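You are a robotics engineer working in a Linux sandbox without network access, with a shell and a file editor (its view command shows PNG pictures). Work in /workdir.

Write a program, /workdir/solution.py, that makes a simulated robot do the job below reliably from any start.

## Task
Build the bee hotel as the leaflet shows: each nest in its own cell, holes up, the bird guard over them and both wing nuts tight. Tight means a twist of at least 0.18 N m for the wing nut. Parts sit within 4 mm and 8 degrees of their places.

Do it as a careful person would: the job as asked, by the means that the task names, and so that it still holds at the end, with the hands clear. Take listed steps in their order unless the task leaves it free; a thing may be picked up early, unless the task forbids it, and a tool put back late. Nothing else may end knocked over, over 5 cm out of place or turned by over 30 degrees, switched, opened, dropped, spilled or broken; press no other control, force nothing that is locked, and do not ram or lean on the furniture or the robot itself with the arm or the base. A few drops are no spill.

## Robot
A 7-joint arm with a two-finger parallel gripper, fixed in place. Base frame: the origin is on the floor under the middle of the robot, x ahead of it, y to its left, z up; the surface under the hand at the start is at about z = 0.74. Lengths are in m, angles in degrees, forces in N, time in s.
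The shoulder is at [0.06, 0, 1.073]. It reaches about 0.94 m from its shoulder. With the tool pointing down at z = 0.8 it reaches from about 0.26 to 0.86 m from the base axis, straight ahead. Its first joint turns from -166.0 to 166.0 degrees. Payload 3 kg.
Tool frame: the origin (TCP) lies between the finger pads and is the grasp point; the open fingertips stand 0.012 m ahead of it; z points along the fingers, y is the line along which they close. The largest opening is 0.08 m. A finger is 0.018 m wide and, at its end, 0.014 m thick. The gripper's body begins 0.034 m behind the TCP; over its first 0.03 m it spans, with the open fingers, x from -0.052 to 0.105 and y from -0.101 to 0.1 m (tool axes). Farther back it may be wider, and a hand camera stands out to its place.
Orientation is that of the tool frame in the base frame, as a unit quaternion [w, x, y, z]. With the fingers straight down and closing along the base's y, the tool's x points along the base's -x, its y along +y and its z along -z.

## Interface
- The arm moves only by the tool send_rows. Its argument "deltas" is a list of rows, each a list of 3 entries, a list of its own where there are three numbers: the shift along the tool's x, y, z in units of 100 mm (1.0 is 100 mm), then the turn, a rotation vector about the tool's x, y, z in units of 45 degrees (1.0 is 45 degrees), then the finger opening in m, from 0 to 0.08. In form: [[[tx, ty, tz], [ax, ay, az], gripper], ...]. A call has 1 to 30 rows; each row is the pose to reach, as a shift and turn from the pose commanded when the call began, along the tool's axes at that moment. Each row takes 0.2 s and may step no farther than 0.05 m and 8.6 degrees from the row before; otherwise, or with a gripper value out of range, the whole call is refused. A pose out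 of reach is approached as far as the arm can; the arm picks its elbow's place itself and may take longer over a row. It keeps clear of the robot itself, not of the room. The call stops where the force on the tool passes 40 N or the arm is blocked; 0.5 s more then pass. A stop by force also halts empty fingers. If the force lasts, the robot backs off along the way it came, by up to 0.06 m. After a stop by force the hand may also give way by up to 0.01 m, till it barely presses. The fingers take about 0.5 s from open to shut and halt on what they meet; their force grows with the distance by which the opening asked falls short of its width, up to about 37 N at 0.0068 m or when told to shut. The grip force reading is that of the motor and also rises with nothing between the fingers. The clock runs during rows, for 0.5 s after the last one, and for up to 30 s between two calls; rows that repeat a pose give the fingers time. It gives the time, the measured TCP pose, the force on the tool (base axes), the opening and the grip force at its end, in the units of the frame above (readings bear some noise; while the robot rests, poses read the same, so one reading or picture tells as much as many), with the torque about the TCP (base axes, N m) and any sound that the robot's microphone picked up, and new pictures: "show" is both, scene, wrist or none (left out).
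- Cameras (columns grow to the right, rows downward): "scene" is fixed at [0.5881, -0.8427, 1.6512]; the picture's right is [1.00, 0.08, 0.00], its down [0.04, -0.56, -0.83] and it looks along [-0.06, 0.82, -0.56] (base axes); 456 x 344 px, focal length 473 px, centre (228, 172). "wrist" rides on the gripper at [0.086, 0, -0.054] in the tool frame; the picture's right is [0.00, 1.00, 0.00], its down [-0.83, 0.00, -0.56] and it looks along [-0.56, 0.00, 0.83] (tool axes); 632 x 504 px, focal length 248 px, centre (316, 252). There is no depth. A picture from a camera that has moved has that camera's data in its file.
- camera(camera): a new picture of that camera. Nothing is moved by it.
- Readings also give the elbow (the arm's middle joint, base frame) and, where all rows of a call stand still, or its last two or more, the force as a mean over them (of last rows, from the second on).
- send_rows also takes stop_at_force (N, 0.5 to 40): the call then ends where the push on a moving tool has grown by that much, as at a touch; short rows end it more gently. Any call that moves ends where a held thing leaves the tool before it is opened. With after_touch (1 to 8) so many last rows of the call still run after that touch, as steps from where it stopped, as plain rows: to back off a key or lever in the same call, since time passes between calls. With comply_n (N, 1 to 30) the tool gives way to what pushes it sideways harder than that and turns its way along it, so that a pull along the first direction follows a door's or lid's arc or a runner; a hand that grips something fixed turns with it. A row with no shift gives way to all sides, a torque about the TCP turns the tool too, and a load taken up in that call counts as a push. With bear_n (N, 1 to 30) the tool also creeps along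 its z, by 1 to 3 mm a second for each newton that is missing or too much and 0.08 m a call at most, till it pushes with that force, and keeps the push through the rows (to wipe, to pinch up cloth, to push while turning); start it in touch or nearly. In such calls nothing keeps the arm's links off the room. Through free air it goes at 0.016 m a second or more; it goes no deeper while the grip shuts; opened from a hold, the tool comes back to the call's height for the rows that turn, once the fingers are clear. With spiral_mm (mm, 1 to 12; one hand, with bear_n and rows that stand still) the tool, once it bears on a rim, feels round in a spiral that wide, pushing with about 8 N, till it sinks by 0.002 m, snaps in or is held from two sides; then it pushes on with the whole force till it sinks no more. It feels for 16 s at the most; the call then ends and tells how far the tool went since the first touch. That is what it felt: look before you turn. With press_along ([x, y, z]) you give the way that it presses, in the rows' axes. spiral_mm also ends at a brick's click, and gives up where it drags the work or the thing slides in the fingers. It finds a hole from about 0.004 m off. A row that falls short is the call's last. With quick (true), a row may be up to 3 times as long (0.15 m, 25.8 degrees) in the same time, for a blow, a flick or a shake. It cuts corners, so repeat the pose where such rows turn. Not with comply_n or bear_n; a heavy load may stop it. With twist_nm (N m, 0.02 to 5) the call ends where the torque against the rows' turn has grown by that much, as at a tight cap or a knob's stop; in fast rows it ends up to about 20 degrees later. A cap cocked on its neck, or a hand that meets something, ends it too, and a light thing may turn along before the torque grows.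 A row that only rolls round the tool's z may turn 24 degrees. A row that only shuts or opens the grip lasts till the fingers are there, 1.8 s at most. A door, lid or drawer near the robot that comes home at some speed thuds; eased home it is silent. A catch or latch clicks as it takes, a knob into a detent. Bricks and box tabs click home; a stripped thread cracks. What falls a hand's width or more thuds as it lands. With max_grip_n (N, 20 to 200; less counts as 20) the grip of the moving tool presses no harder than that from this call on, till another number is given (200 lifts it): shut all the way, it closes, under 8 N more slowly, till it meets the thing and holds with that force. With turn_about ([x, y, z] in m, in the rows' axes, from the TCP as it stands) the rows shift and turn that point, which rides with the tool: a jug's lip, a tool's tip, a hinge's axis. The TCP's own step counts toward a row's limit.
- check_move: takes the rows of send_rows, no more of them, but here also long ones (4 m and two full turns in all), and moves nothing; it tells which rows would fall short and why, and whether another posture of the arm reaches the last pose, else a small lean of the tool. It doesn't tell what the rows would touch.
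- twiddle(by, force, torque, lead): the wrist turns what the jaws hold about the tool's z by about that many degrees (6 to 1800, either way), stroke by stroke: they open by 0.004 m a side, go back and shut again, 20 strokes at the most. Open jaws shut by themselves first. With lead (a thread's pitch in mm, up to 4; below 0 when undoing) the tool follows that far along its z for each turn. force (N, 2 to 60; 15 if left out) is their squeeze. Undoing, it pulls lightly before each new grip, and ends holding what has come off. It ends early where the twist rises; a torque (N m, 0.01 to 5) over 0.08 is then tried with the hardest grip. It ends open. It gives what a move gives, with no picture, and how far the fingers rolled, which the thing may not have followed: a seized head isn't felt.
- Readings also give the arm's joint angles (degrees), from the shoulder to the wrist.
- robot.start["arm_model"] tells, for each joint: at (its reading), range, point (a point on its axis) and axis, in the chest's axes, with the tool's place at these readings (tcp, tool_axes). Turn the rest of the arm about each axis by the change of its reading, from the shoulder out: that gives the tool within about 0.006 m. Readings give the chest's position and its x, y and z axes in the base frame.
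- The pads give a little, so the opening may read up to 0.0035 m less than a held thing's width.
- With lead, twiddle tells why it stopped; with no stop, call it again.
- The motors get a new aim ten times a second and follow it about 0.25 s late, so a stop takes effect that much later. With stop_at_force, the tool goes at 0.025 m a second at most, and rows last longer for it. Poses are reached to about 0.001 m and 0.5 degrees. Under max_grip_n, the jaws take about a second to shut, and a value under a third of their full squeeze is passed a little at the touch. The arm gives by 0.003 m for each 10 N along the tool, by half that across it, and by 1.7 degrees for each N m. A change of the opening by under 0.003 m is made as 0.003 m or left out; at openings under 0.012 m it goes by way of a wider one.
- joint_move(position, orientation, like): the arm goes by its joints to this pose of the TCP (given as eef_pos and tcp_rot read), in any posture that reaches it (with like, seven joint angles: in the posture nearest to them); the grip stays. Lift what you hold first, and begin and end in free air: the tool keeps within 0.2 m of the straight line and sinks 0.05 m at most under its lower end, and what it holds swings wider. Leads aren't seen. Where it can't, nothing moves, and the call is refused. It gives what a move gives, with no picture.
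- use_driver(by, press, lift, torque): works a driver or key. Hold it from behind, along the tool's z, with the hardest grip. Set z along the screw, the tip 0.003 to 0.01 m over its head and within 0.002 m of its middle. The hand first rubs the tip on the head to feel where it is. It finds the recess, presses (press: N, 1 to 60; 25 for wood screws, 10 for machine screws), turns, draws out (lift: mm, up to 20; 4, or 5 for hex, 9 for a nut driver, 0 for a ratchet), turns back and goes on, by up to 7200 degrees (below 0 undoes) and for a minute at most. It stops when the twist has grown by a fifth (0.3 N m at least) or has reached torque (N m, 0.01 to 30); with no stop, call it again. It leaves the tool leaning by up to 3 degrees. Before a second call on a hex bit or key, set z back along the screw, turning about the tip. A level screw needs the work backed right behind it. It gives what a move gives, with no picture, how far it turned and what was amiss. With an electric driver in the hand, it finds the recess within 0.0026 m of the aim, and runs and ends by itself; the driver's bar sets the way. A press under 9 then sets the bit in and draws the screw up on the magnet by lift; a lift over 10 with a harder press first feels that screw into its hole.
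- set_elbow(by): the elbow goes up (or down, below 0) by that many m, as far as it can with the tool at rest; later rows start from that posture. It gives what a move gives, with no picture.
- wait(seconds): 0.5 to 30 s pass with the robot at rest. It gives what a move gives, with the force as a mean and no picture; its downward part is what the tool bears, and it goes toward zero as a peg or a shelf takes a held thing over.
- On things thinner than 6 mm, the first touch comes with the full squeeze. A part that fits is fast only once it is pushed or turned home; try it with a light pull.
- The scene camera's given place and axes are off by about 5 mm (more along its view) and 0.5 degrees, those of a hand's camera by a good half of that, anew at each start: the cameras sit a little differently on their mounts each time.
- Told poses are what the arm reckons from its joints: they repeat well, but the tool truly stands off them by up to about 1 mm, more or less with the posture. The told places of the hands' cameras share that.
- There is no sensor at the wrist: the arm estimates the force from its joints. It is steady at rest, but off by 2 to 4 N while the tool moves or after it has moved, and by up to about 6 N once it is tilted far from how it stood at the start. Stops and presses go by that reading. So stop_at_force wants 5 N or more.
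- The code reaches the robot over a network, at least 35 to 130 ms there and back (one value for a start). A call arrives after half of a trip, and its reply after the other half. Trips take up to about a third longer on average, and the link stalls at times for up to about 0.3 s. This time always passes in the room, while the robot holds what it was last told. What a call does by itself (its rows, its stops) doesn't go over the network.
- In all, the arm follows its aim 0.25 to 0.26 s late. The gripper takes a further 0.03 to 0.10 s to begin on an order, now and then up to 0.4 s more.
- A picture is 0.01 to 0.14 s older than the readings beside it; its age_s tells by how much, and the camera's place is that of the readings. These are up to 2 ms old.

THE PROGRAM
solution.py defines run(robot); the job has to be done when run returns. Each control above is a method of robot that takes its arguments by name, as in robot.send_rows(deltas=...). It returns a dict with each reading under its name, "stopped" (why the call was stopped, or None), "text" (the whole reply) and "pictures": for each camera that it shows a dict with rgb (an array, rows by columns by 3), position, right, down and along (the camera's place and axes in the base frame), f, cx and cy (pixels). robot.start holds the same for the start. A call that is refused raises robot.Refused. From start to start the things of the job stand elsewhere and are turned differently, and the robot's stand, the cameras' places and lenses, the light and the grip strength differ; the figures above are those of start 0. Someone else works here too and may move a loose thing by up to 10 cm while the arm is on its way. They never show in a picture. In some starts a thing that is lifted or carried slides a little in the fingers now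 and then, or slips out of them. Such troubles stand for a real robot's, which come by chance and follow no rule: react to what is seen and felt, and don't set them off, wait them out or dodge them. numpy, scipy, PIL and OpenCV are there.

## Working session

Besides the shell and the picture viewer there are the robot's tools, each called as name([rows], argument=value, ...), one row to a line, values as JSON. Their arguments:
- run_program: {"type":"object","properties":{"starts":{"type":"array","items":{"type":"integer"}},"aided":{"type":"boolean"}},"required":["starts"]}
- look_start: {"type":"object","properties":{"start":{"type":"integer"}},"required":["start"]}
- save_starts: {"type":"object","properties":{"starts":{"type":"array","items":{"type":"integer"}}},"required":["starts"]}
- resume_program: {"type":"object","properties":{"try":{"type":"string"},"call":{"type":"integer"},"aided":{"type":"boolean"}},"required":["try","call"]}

Start 0 reads:
time_s: 0.0
eef_pos: [0.2002, 0.4406, 1.0652]
tcp_rot: [0.0, 0.0, 1.0, 0.0]
ft_force: [0.0, 0.0, 0.0]
wrist_torque: [0.0, 0.0, 0.0]
opening: 0.0801
grasp_force: 0.3
joint angles: [68.7, -14.2, 3.5, 135.2, 1.0, 59.0, 71.6]
elbow: [0.056, 0.0041, 1.4]
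chest position: [-0.0001, 0.0, 1.0729]
chest axes: [[1.0, 0.0, 0.0], [0.0, 1.0, 0.0], [0.0, 0.0, 1.0]]
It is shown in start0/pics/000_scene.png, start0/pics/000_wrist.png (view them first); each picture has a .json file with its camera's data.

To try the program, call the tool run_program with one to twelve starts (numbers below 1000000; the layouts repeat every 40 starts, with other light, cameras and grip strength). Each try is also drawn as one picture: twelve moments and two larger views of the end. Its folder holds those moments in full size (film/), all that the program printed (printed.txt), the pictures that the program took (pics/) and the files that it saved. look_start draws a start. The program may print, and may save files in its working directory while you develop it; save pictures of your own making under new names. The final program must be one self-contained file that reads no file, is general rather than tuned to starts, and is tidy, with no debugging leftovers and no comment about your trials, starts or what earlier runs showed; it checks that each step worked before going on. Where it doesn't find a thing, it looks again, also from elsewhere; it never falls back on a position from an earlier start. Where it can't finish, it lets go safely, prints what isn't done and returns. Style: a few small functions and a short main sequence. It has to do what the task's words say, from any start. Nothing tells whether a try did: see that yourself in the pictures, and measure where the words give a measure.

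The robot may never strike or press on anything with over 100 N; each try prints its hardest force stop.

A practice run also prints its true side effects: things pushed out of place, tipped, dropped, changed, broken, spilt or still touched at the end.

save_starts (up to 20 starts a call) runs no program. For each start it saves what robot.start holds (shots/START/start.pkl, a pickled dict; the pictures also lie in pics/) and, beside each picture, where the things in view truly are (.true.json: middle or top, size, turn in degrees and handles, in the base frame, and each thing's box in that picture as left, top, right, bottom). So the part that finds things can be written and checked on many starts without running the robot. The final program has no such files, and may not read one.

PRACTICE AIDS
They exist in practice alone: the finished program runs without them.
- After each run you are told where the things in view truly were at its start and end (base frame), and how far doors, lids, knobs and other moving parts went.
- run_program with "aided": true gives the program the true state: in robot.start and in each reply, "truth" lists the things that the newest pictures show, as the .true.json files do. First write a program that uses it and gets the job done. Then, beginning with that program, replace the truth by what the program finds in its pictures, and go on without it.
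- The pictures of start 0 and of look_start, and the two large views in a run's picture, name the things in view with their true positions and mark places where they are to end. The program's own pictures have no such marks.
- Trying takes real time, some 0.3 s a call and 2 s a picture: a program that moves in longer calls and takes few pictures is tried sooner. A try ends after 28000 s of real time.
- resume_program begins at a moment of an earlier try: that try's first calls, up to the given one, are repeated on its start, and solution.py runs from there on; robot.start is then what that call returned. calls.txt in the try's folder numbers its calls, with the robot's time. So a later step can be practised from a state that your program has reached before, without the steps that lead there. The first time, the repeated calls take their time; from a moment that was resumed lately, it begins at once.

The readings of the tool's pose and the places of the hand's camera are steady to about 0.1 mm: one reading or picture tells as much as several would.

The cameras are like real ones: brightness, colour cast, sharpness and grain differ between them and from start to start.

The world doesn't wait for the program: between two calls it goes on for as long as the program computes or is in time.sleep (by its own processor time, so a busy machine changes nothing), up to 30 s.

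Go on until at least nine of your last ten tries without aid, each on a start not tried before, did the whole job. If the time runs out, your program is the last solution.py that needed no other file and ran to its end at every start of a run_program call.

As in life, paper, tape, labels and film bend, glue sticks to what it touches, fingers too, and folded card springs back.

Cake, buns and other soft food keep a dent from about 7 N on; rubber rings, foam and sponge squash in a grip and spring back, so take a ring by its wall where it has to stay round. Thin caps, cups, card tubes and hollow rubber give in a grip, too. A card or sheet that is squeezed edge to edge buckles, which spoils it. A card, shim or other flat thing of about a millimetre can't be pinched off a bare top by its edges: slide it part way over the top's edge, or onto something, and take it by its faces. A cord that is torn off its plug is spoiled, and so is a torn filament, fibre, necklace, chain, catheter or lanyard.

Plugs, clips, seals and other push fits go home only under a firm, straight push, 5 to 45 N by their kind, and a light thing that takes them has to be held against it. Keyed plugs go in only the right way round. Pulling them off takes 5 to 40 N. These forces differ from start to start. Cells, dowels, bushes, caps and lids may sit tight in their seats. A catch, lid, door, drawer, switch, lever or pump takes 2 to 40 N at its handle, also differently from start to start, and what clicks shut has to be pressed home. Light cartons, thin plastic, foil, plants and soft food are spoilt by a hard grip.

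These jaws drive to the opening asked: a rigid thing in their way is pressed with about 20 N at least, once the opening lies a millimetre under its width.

```bash
cd /workdir; ls -laR . | head -50; cat start0/pics/*.json; nproc; python3 -c "import cv2, scipy, numpy; print(cv2.__version__, scipy.__version__, numpy.__version__)"
```

```text
.:
total 16
drwxr-xr-x  4 agent agent 4096 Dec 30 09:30 .
drwxr-xr-x 22 root  root  4096 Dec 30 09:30 ..
drwxr-xr-x  2 agent agent 4096 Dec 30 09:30 pics
drwxr-xr-x  3 agent agent 4096 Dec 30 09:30 start0

./pics:
total 8
drwxr-xr-x 2 agent agent 4096 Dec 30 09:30 .
drwxr-xr-x 4 agent agent 4096 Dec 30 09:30 ..

./start0:
total 12
drwxr-xr-x 3 agent agent 4096 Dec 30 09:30 .
drwxr-xr-x 4 agent agent 4096 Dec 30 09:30 ..
drwxr-xr-x 2 agent agent 4096 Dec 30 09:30 pics

./start0/pics:
total 720
drwxr-xr-x 2 agent agent   4096 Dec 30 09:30 .
drwxr-xr-x 3 agent agent   4096 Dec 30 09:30 ..
-rw-r--r-- 1 agent agent    196 Jan  1  1970 000_scene.json
-rw-r--r-- 1 agent agent 281065 Jan  1  1970 000_scene.png
-rw-r--r-- 1 agent agent    193 Jan  1  1970 000_wrist.json
-rw-r--r-- 1 agent agent 437321 Jan  1  1970 000_wrist.png
{"position": [0.5881, -0.8427, 1.6512], "right": [0.997, 0.0774, 0.0], "down": [0.0435, -0.5602, -0.8272], "along": [-0.064, 0.8247, -0.5619], "f": 472.6, "cx": 228.0, "cy": 172.0, "age_s": 0.113}{"position": [0.1143, 0.4398, 1.1182], "right": [0.0, 1.0, -0.0004], "down": [0.8266, 0.0002, 0.5629], "along": [0.5629, -0.0004, -0.8266], "f": 247.7, "cx": 316.0, "cy": 252.0, "age_s": 0.115}2
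4.12.0 1.16.1 2.3.5
```

View /workdir/start0/pics/000_scene.png

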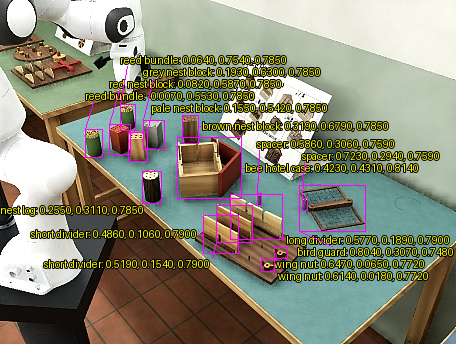

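View /workdir/start0/pics/000_wrist.png

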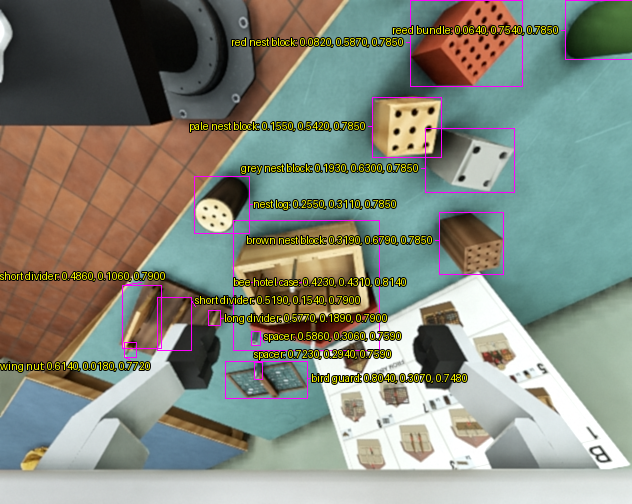

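save_starts(starts=[0,1,2,3,4,5,6,7,8,9,10,11,12,13,14,15,16,17,18,19])

```text
shots/0: start.pkl, pics/000_scene.true.json, pics/000_wrist.true.json
shots/1: start.pkl, pics/000_scene.true.json, pics/000_wrist.true.json
shots/2: start.pkl, pics/000_scene.true.json, pics/000_wrist.true.json
shots/3: start.pkl, pics/000_scene.true.json, pics/000_wrist.true.json
shots/4: start.pkl, pics/000_scene.true.json, pics/000_wrist.true.json
shots/5: start.pkl, pics/000_scene.true.json, pics/000_wrist.true.json
shots/6: start.pkl, pics/000_scene.true.json, pics/000_wrist.true.json
shots/7: start.pkl, pics/000_scene.true.json, pics/000_wrist.true.json
shots/8: start.pkl, pics/000_scene.true.json, pics/000_wrist.true.json
shots/9: start.pkl, pics/000_scene.true.json, pics/000_wrist.true.json
shots/10: start.pkl, pics/000_scene.true.json, pics/000_wrist.true.json
shots/11: start.pkl, pics/000_scene.true.json, pics/000_wrist.true.json
shots/12: start.pkl, pics/000_scene.true.json, pics/000_wrist.true.json
shots/13: start.pkl, pics/000_scene.true.json, pics/000_wrist.true.json
shots/14: start.pkl, pics/000_scene.true.json, pics/000_wrist.true.json
shots/15: start.pkl, pics/000_scene.true.json, pics/000_wrist.true.json
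shots/16: start.pkl, pics/000_scene.true.json, pics/000_wrist.true.json
shots/17: start.pkl, pics/000_scene.true.json, pics/000_wrist.true.json
shots/18: start.pkl, pics/000_scene.true.json, pics/000_wrist.true.json
shots/19: start.pkl, pics/000_scene.true.json, pics/000_wrist.true.json
```

look_start(start=1)

```text
time_s: 0.0
eef_pos: [-0.0107, 0.5082, 1.0154]
tcp_rot: [0.0, 0.0, 1.0, 0.0]
ft_force: [0.0, 0.0, 0.0]
wrist_torque: [0.0, 0.0, 0.0]
opening: 0.0799
grasp_force: 0.0
joint angles: [80.7, -2.2, 17.1, 129.8, 0.8, 52.3, 97.3]
elbow: [0.047, 0.0701, 1.3921]
chest position: [-0.0, 0.0001, 1.0728]
chest axes: [[1.0, 0.0, 0.0], [0.0, 1.0, 0.0], [0.0, 0.0, 1.0]]
pictures: runs/002_start1/pics/000_scene.png, runs/002_start1/pics/000_wrist.png
```

```bash
cd /workdir; ls -R shots/0 runs; cat shots/0/pics/000_scene.true.json; echo; cat shots/0/pics/000_wrist.true.json; python3 -c "
import pickle
d=pickle.load(open('shots/0/start.pkl','rb'))
for k,v in d.items():
    if k!='pictures': print(k,v)
print({k:{a:(b if a!='rgb' else b.shape) for a,b in v.items()} for k,v in d['pictures'].items()})
"
```

```text
runs:
002_start1

runs/002_start1:
pics

runs/002_start1/pics:
000_scene.json
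000_scene.png
000_wrist.json
000_wrist.png

shots/0:
pics
start.pkl

shots/0/pics:
000_scene.json
000_scene.png
000_scene.true.json
000_wrist.json
000_wrist.png
000_wrist.true.json
{"time_s": 0.0, "things": [{"name": "bee hotel case", "centre": [0.423, 0.431, 0.814], "size": [0.22, 0.205, 0.149], "yaw": -78.0, "tilt": 0, "foot_top_z": [0.74, 0.889], "box": [177, 137, 241, 198]}, {"name": "long divider", "centre": [0.577, 0.189, 0.79], "size": [0.176, 0.006, 0.07], "yaw": -35.0, "tilt": 0, "foot_top_z": [0.755, 0.825], "box": [230, 194, 282, 239]}, {"name": "short divider", "centre": [0.519, 0.154, 0.79], "size": [0.119, 0.006, 0.07], "yaw": -35.0, "tilt": 0, "foot_top_z": [0.755, 0.825], "box": [216, 205, 252, 242]}, {"name": "spacer", "centre": [0.723, 0.294, 0.759], "size": [0.013, 0.013, 0.038], "yaw": -92.0, "tilt": 0, "foot_top_z": [0.74, 0.778], "box": [302, 198, 307, 210]}, {"name": "short divider", "centre": [0.486, 0.106, 0.79], "size": [0.119, 0.006, 0.07], "yaw": -35.0, "tilt": 0, "foot_top_z": [0.755, 0.825], "box": [203, 215, 238, 253]}, {"name": "spacer", "centre": [0.586, 0.306, 0.759], "size": [0.013, 0.013, 0.038], "yaw": 119.0, "tilt": 0, "foot_top_z": [0.74, 0.778], "box": [257, 193, 261, 205]}, {"name": "pale nest block", "centre": [0.155, 0.542, 0.785], "size": [0.05, 0.05, 0.09], "yaw": 5.0, "tilt": 0, "foot_top_z": [0.74, 0.83], "box": [128, 132, 147, 161]}, {"name": "reed bundle", "centre": [-0.007, 0.553, 0.785], "size": [0.05, 0.05, 0.09], "yaw": -10.0, "tilt": 0, "foot_top_z": [0.74, 0.83], "box": [85, 129, 102, 157]}, {"name": "red nest block", "centre": [0.082, 0.587, 0.785], "size": [0.05, 0.05, 0.09], "yaw": -126.0, "tilt": 0, "foot_top_z": [0.74, 0.83], "box": [109, 124, 130, 154]}, {"name": "grey nest block", "centre": [0.193, 0.63, 0.785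], "size": [0.05, 0.05, 0.09], "yaw": -100.0, "tilt": 0, "foot_top_z": [0.74, 0.83], "box": [143, 120, 164, 149]}, {"name": "brown nest block", "centre": [0.319, 0.679, 0.785], "size": [0.05, 0.05, 0.09], "yaw": 106.0, "tilt": 0, "foot_top_z": [0.74, 0.83], "box": [182, 115, 198, 143]}, {"name": "reed bundle", "centre": [0.064, 0.754, 0.785], "size": [0.05, 0.05, 0.09], "yaw": -168.0, "tilt": 0, "foot_top_z": [0.74, 0.83], "box": [120, 104, 135, 130]}, {"name": "nest log", "centre": [0.255, 0.311, 0.785], "size": [0.05, 0.05, 0.09], "yaw": 97.0, "tilt": 0, "foot_top_z": [0.74, 0.83], "box": [142, 171, 161, 203]}, {"name": "bird guard", "centre": [0.804, 0.307, 0.748], "size": [0.192, 0.143, 0.016], "yaw": -73.0, "tilt": 0, "foot_top_z": [0.74, 0.756], "box": [299, 185, 365, 231]}, {"name": "wing nut", "centre": [0.647, 0.065, 0.772], "size": [0.04, 0.017, 0.022], "yaw": -35.0, "tilt": 0, "foot_top_z": [0.761, 0.783], "box": [274, 247, 287, 258]}, {"name": "wing nut", "centre": [0.614, 0.018, 0.772], "size": [0.04, 0.017, 0.022], "yaw": -35.0, "tilt": 0, "foot_top_z": [0.761, 0.783], "box": [261, 259, 274, 271]}]}
{"time_s": 0.0, "things": [{"name": "bee hotel case", "centre": [0.423, 0.431, 0.814], "size": [0.22, 0.205, 0.149], "yaw": -78.0, "tilt": 0, "foot_top_z": [0.74, 0.889], "box": [233, 220, 379, 350]}, {"name": "long divider", "centre": [0.577, 0.189, 0.79], "size": [0.176, 0.006, 0.07], "yaw": -35.0, "tilt": 0, "foot_top_z": [0.755, 0.825], "box": [208, 310, 220, 325]}, {"name": "short divider", "centre": [0.519, 0.154, 0.79], "size": [0.119, 0.006, 0.07], "yaw": -35.0, "tilt": 0, "foot_top_z": [0.755, 0.825], "box": [157, 297, 191, 350]}, {"name": "spacer", "centre": [0.723, 0.294, 0.759], "size": [0.013, 0.013, 0.038], "yaw": -92.0, "tilt": 0, "foot_top_z": [0.74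, 0.778], "box": [254, 362, 262, 379]}, {"name": "short divider", "centre": [0.486, 0.106, 0.79], "size": [0.119, 0.006, 0.07], "yaw": -35.0, "tilt": 0, "foot_top_z": [0.755, 0.825], "box": [122, 285, 161, 348]}, {"name": "spacer", "centre": [0.586, 0.306, 0.759], "size": [0.013, 0.013, 0.038], "yaw": 119.0, "tilt": 0, "foot_top_z": [0.74, 0.778], "box": [251, 331, 260, 345]}, {"name": "pale nest block", "centre": [0.155, 0.542, 0.785], "size": [0.05, 0.05, 0.09], "yaw": 5.0, "tilt": 0, "foot_top_z": [0.74, 0.83], "box": [372, 97, 441, 157]}, {"name": "reed bundle", "centre": [-0.007, 0.553, 0.785], "size": [0.05, 0.05, 0.09], "yaw": -10.0, "tilt": 0, "foot_top_z": [0.74, 0.83]}, {"name": "red nest block", "centre": [0.082, 0.587, 0.785], "size": [0.05, 0.05, 0.09], "yaw": -126.0, "tilt": 0, "foot_top_z": [0.74, 0.83], "box": [410, 0, 522, 86]}, {"name": "grey nest block", "centre": [0.193, 0.63, 0.785], "size": [0.05, 0.05, 0.09], "yaw": -100.0, "tilt": 0, "foot_top_z": [0.74, 0.83], "box": [425, 128, 514, 192]}, {"name": "brown nest block", "centre": [0.319, 0.679, 0.785], "size": [0.05, 0.05, 0.09], "yaw": 106.0, "tilt": 0, "foot_top_z": [0.74, 0.83], "box": [439, 212, 503, 274]}, {"name": "reed bundle", "centre": [0.064, 0.754, 0.785], "size": [0.05, 0.05, 0.09], "yaw": -168.0, "tilt": 0, "foot_top_z": [0.74, 0.83], "box": [565, 0, 632, 59]}, {"name": "nest log", "centre": [0.255, 0.311, 0.785], "size": [0.05, 0.05, 0.09], "yaw": 97.0, "tilt": 0, "foot_top_z": [0.74, 0.83], "box": [194, 176, 249, 233]}, {"name": "bird guard", "centre": [0.804, 0.307, 0.748], "size": [0.192, 0.143, 0.016], "yaw": -73.0, "tilt": 0, "foot_top_z": [0.74, 0.756], "box": [225, 361, 307, 398]}, {"name": "wing nut", "centre": [0.647, 0.065, 0.772], "size": [0.04, 0.017, 0.022], "yaw": -35.0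, "tilt": 0, "foot_top_z": [0.761, 0.783]}, {"name": "wing nut", "centre": [0.614, 0.018, 0.772], "size": [0.04, 0.017, 0.022], "yaw": -35.0, "tilt": 0, "foot_top_z": [0.761, 0.783], "box": [124, 342, 136, 357]}]}stopped None
text time_s: 0.0
eef_pos: [0.2002, 0.4406, 1.0652]
tcp_rot: [0.0, 0.0, 1.0, 0.0]
ft_force: [0.0, 0.0, 0.0]
wrist_torque: [0.0, 0.0, 0.0]
opening: 0.0801
grasp_force: 0.3
joint angles: [68.7, -14.2, 3.5, 135.2, 1.0, 59.0, 71.6]
elbow: [0.056, 0.0041, 1.4]
chest position: [-0.0001, 0.0, 1.0729]
chest axes: [[1.0, 0.0, 0.0], [0.0, 1.0, 0.0], [0.0, 0.0, 1.0]]
time_s 0.0
eef_pos [0.2002, 0.4406, 1.0652]
tcp_rot [0.0, 0.0, 1.0, 0.0]
ft_force [0.0, 0.0, 0.0]
wrist_torque [0.0, 0.0, 0.0]
opening 0.0801
grasp_force 0.3
joint angles [68.7, -14.2, 3.5, 135.2, 1.0, 59.0, 71.6]
elbow [0.056, 0.0041, 1.4]
chest position [-0.0001, 0.0, 1.0729]
chest axes [[1.0, 0.0, 0.0], [0.0, 1.0, 0.0], [0.0, 0.0, 1.0]]
arm_model {'at': [68.74, -14.19, 3.46, 135.21, 0.99, 58.97, 71.56], 'range': [[-164.0, 164.0], [-99.0, 99.0], [-164.0, 164.0], [6.0, 174.0], [-164.0, 164.0], [-33.0, 179.0], [-209.0, 119.0]], 'point': [[0.06, 0.0, 0.0], [0.06, 0.0, 0.0], [0.0319, -0.0722, 0.3064], [0.0562, 0.004, 0.3265], [0.1723, 0.357, 0.1992], [0.1723, 0.357, 0.1992], [0.2001, 0.4404, 0.0922]], 'axis': [[0.0, 0.0, 1.0], [-0.9319, 0.3626, 0.0], [-0.0889, -0.2285, 0.9695], [-0.9514, 0.3075, -0.0148], [0.2707, 0.8129, -0.5156], [-0.9488, 0.316, 0.0], [-0.0001, -0.0002, -1.0]], 'slides': [False, False, False, False, False, False, False], 'tcp': [0.2001, 0.4404, -0.0078], 'tool_axes': [[-1.0, -0.0004, 0.0001], [-0.0004, 1.0, -0.0002], [-0.0001, -0.0002, -1.0]]}
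{'scene': {'position': array([ 0.5881, -0.8427,  1.6512]), 'right': array([0.997 , 0.0774, 0.    ]), 'down': array([ 0.0435, -0.5602, -0.8272]), 'along': array([-0.064 ,  0.8247, -0.5619]), 'f': 472.6, 'cx': 228.0, 'cy': 172.0, 'age_s': 0.113, 'rgb': (344, 456, 3)}, 'wrist': {'position': array([0.1143, 0.4398, 1.1182]), 'right': array([ 0.e+00,  1.e+00, -4.e-04]), 'down': array([8.266e-01, 2.000e-04, 5.629e-01]), 'along': array([ 5.629e-01, -4.000e-04, -8.266e-01]), 'f': 247.7, 'cx': 316.0, 'cy': 252.0, 'age_s': 0.115, 'rgb': (504, 632, 3)}}
```

save_starts(starts=[20,21,22,23,24,25,26,27,28,29,30,31,32,33,34,35,36,37,38,39])

```text
shots/20: start.pkl, pics/000_scene.true.json, pics/000_wrist.true.json
shots/21: start.pkl, pics/000_scene.true.json, pics/000_wrist.true.json
shots/22: start.pkl, pics/000_scene.true.json, pics/000_wrist.true.json
shots/23: start.pkl, pics/000_scene.true.json, pics/000_wrist.true.json
shots/24: start.pkl, pics/000_scene.true.json, pics/000_wrist.true.json
shots/25: start.pkl, pics/000_scene.true.json, pics/000_wrist.true.json
shots/26: start.pkl, pics/000_scene.true.json, pics/000_wrist.true.json
shots/27: start.pkl, pics/000_scene.true.json, pics/000_wrist.true.json
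shots/28: start.pkl, pics/000_scene.true.json, pics/000_wrist.true.json
shots/29: start.pkl, pics/000_scene.true.json, pics/000_wrist.true.json
shots/30: start.pkl, pics/000_scene.true.json, pics/000_wrist.true.json
shots/31: start.pkl, pics/000_scene.true.json, pics/000_wrist.true.json
shots/32: start.pkl, pics/000_scene.true.json, pics/000_wrist.true.json
shots/33: start.pkl, pics/000_scene.true.json, pics/000_wrist.true.json
shots/34: start.pkl, pics/000_scene.true.json, pics/000_wrist.true.json
shots/35: start.pkl, pics/000_scene.true.json, pics/000_wrist.true.json
shots/36: start.pkl, pics/000_scene.true.json, pics/000_wrist.true.json
shots/37: start.pkl, pics/000_scene.true.json, pics/000_wrist.true.json
shots/38: start.pkl, pics/000_scene.true.json, pics/000_wrist.true.json
shots/39: start.pkl, pics/000_scene.true.json, pics/000_wrist.true.json
```

```bash
cd /workdir; mkdir -p dev view; cat > dev/sheet.py <<'EOF'
import pickle, numpy as np, cv2, sys
def sheet(ims, cols):
    rows=[]
    for i in range(0,len(ims),cols):
        r=ims[i:i+cols]
        while len(r)<cols: r.append(np.zeros_like(ims[0]))
        rows.append(np.hstack(r))
    return np.vstack(rows)
if __name__=='__main__':
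    for k in range(0,40,12):
        ims=[]
        for s in range(k,min(40,k+12)):
            d=pickle.load(open(f'shots/{s}/start.pkl','rb'))
            im=d['pictures']['scene']['rgb'][:,:,::-1].copy()
            cv2.putText(im,str(s),(5,20),0,0.7,(0,255,255),2)
            ims.append(im)
        cv2.imwrite(f'view/scene{k}.png',sheet(ims,4))
    d=pickle.load(open(f'shots/0/start.pkl','rb'))
    cv2.imwrite('view/s0.png',cv2.resize(d['pictures']['scene']['rgb'][:,:,::-1],None,fx=3.5,fy=3.5,interpolation=cv2.INTER_CUBIC))
    cv2.imwrite('view/w0.png',cv2.resize(d['pictures']['wrist']['rgb'][:,:,::-1],None,fx=2.5,fy=2.5,interpolation=cv2.INTER_CUBIC))
EOF
python3 dev/sheet.py; python3 -c "import torch" ; python3 -c "import sklearn"; pip list 2>/dev/null
```

```text
Traceback (most recent call last):
  File "<string>", line 1, in <module>
    import torch
ModuleNotFoundError: No module named 'torch'
Traceback (most recent call last):
  File "<string>", line 1, in <module>
    import sklearn
ModuleNotFoundError: No module named 'sklearn'
```

View /workdir/view/s0.png

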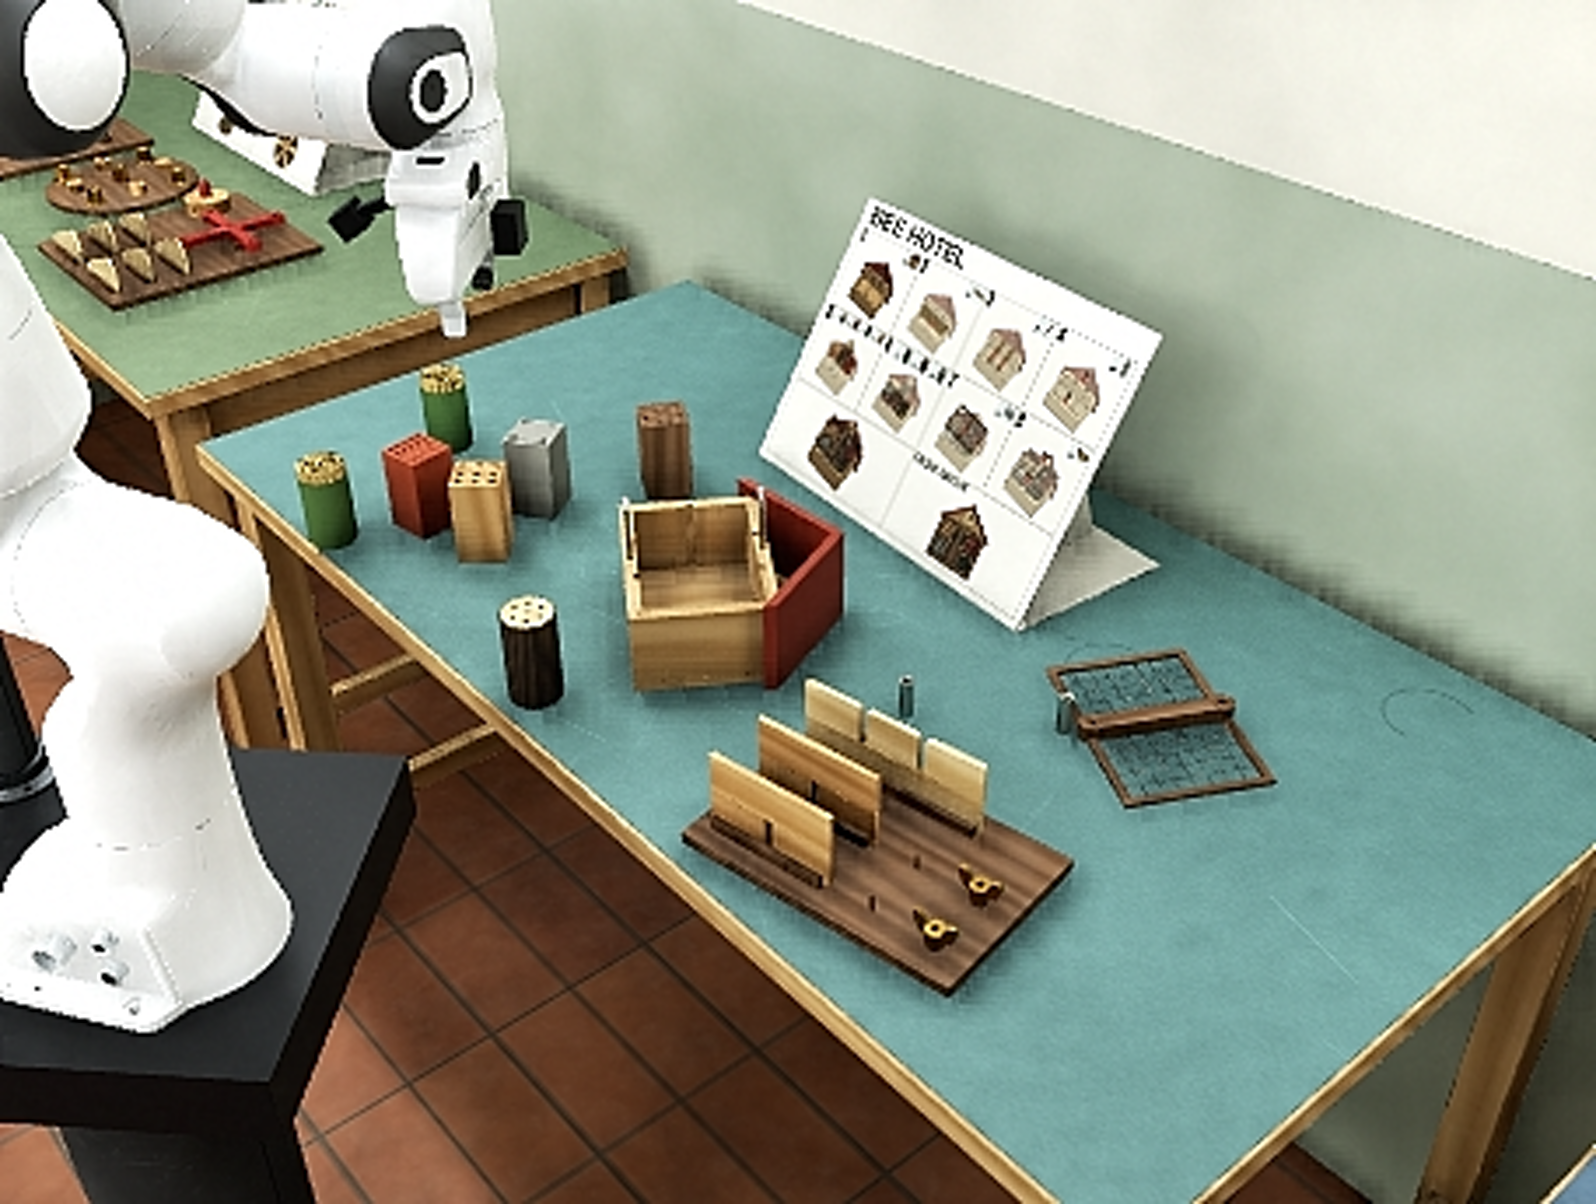

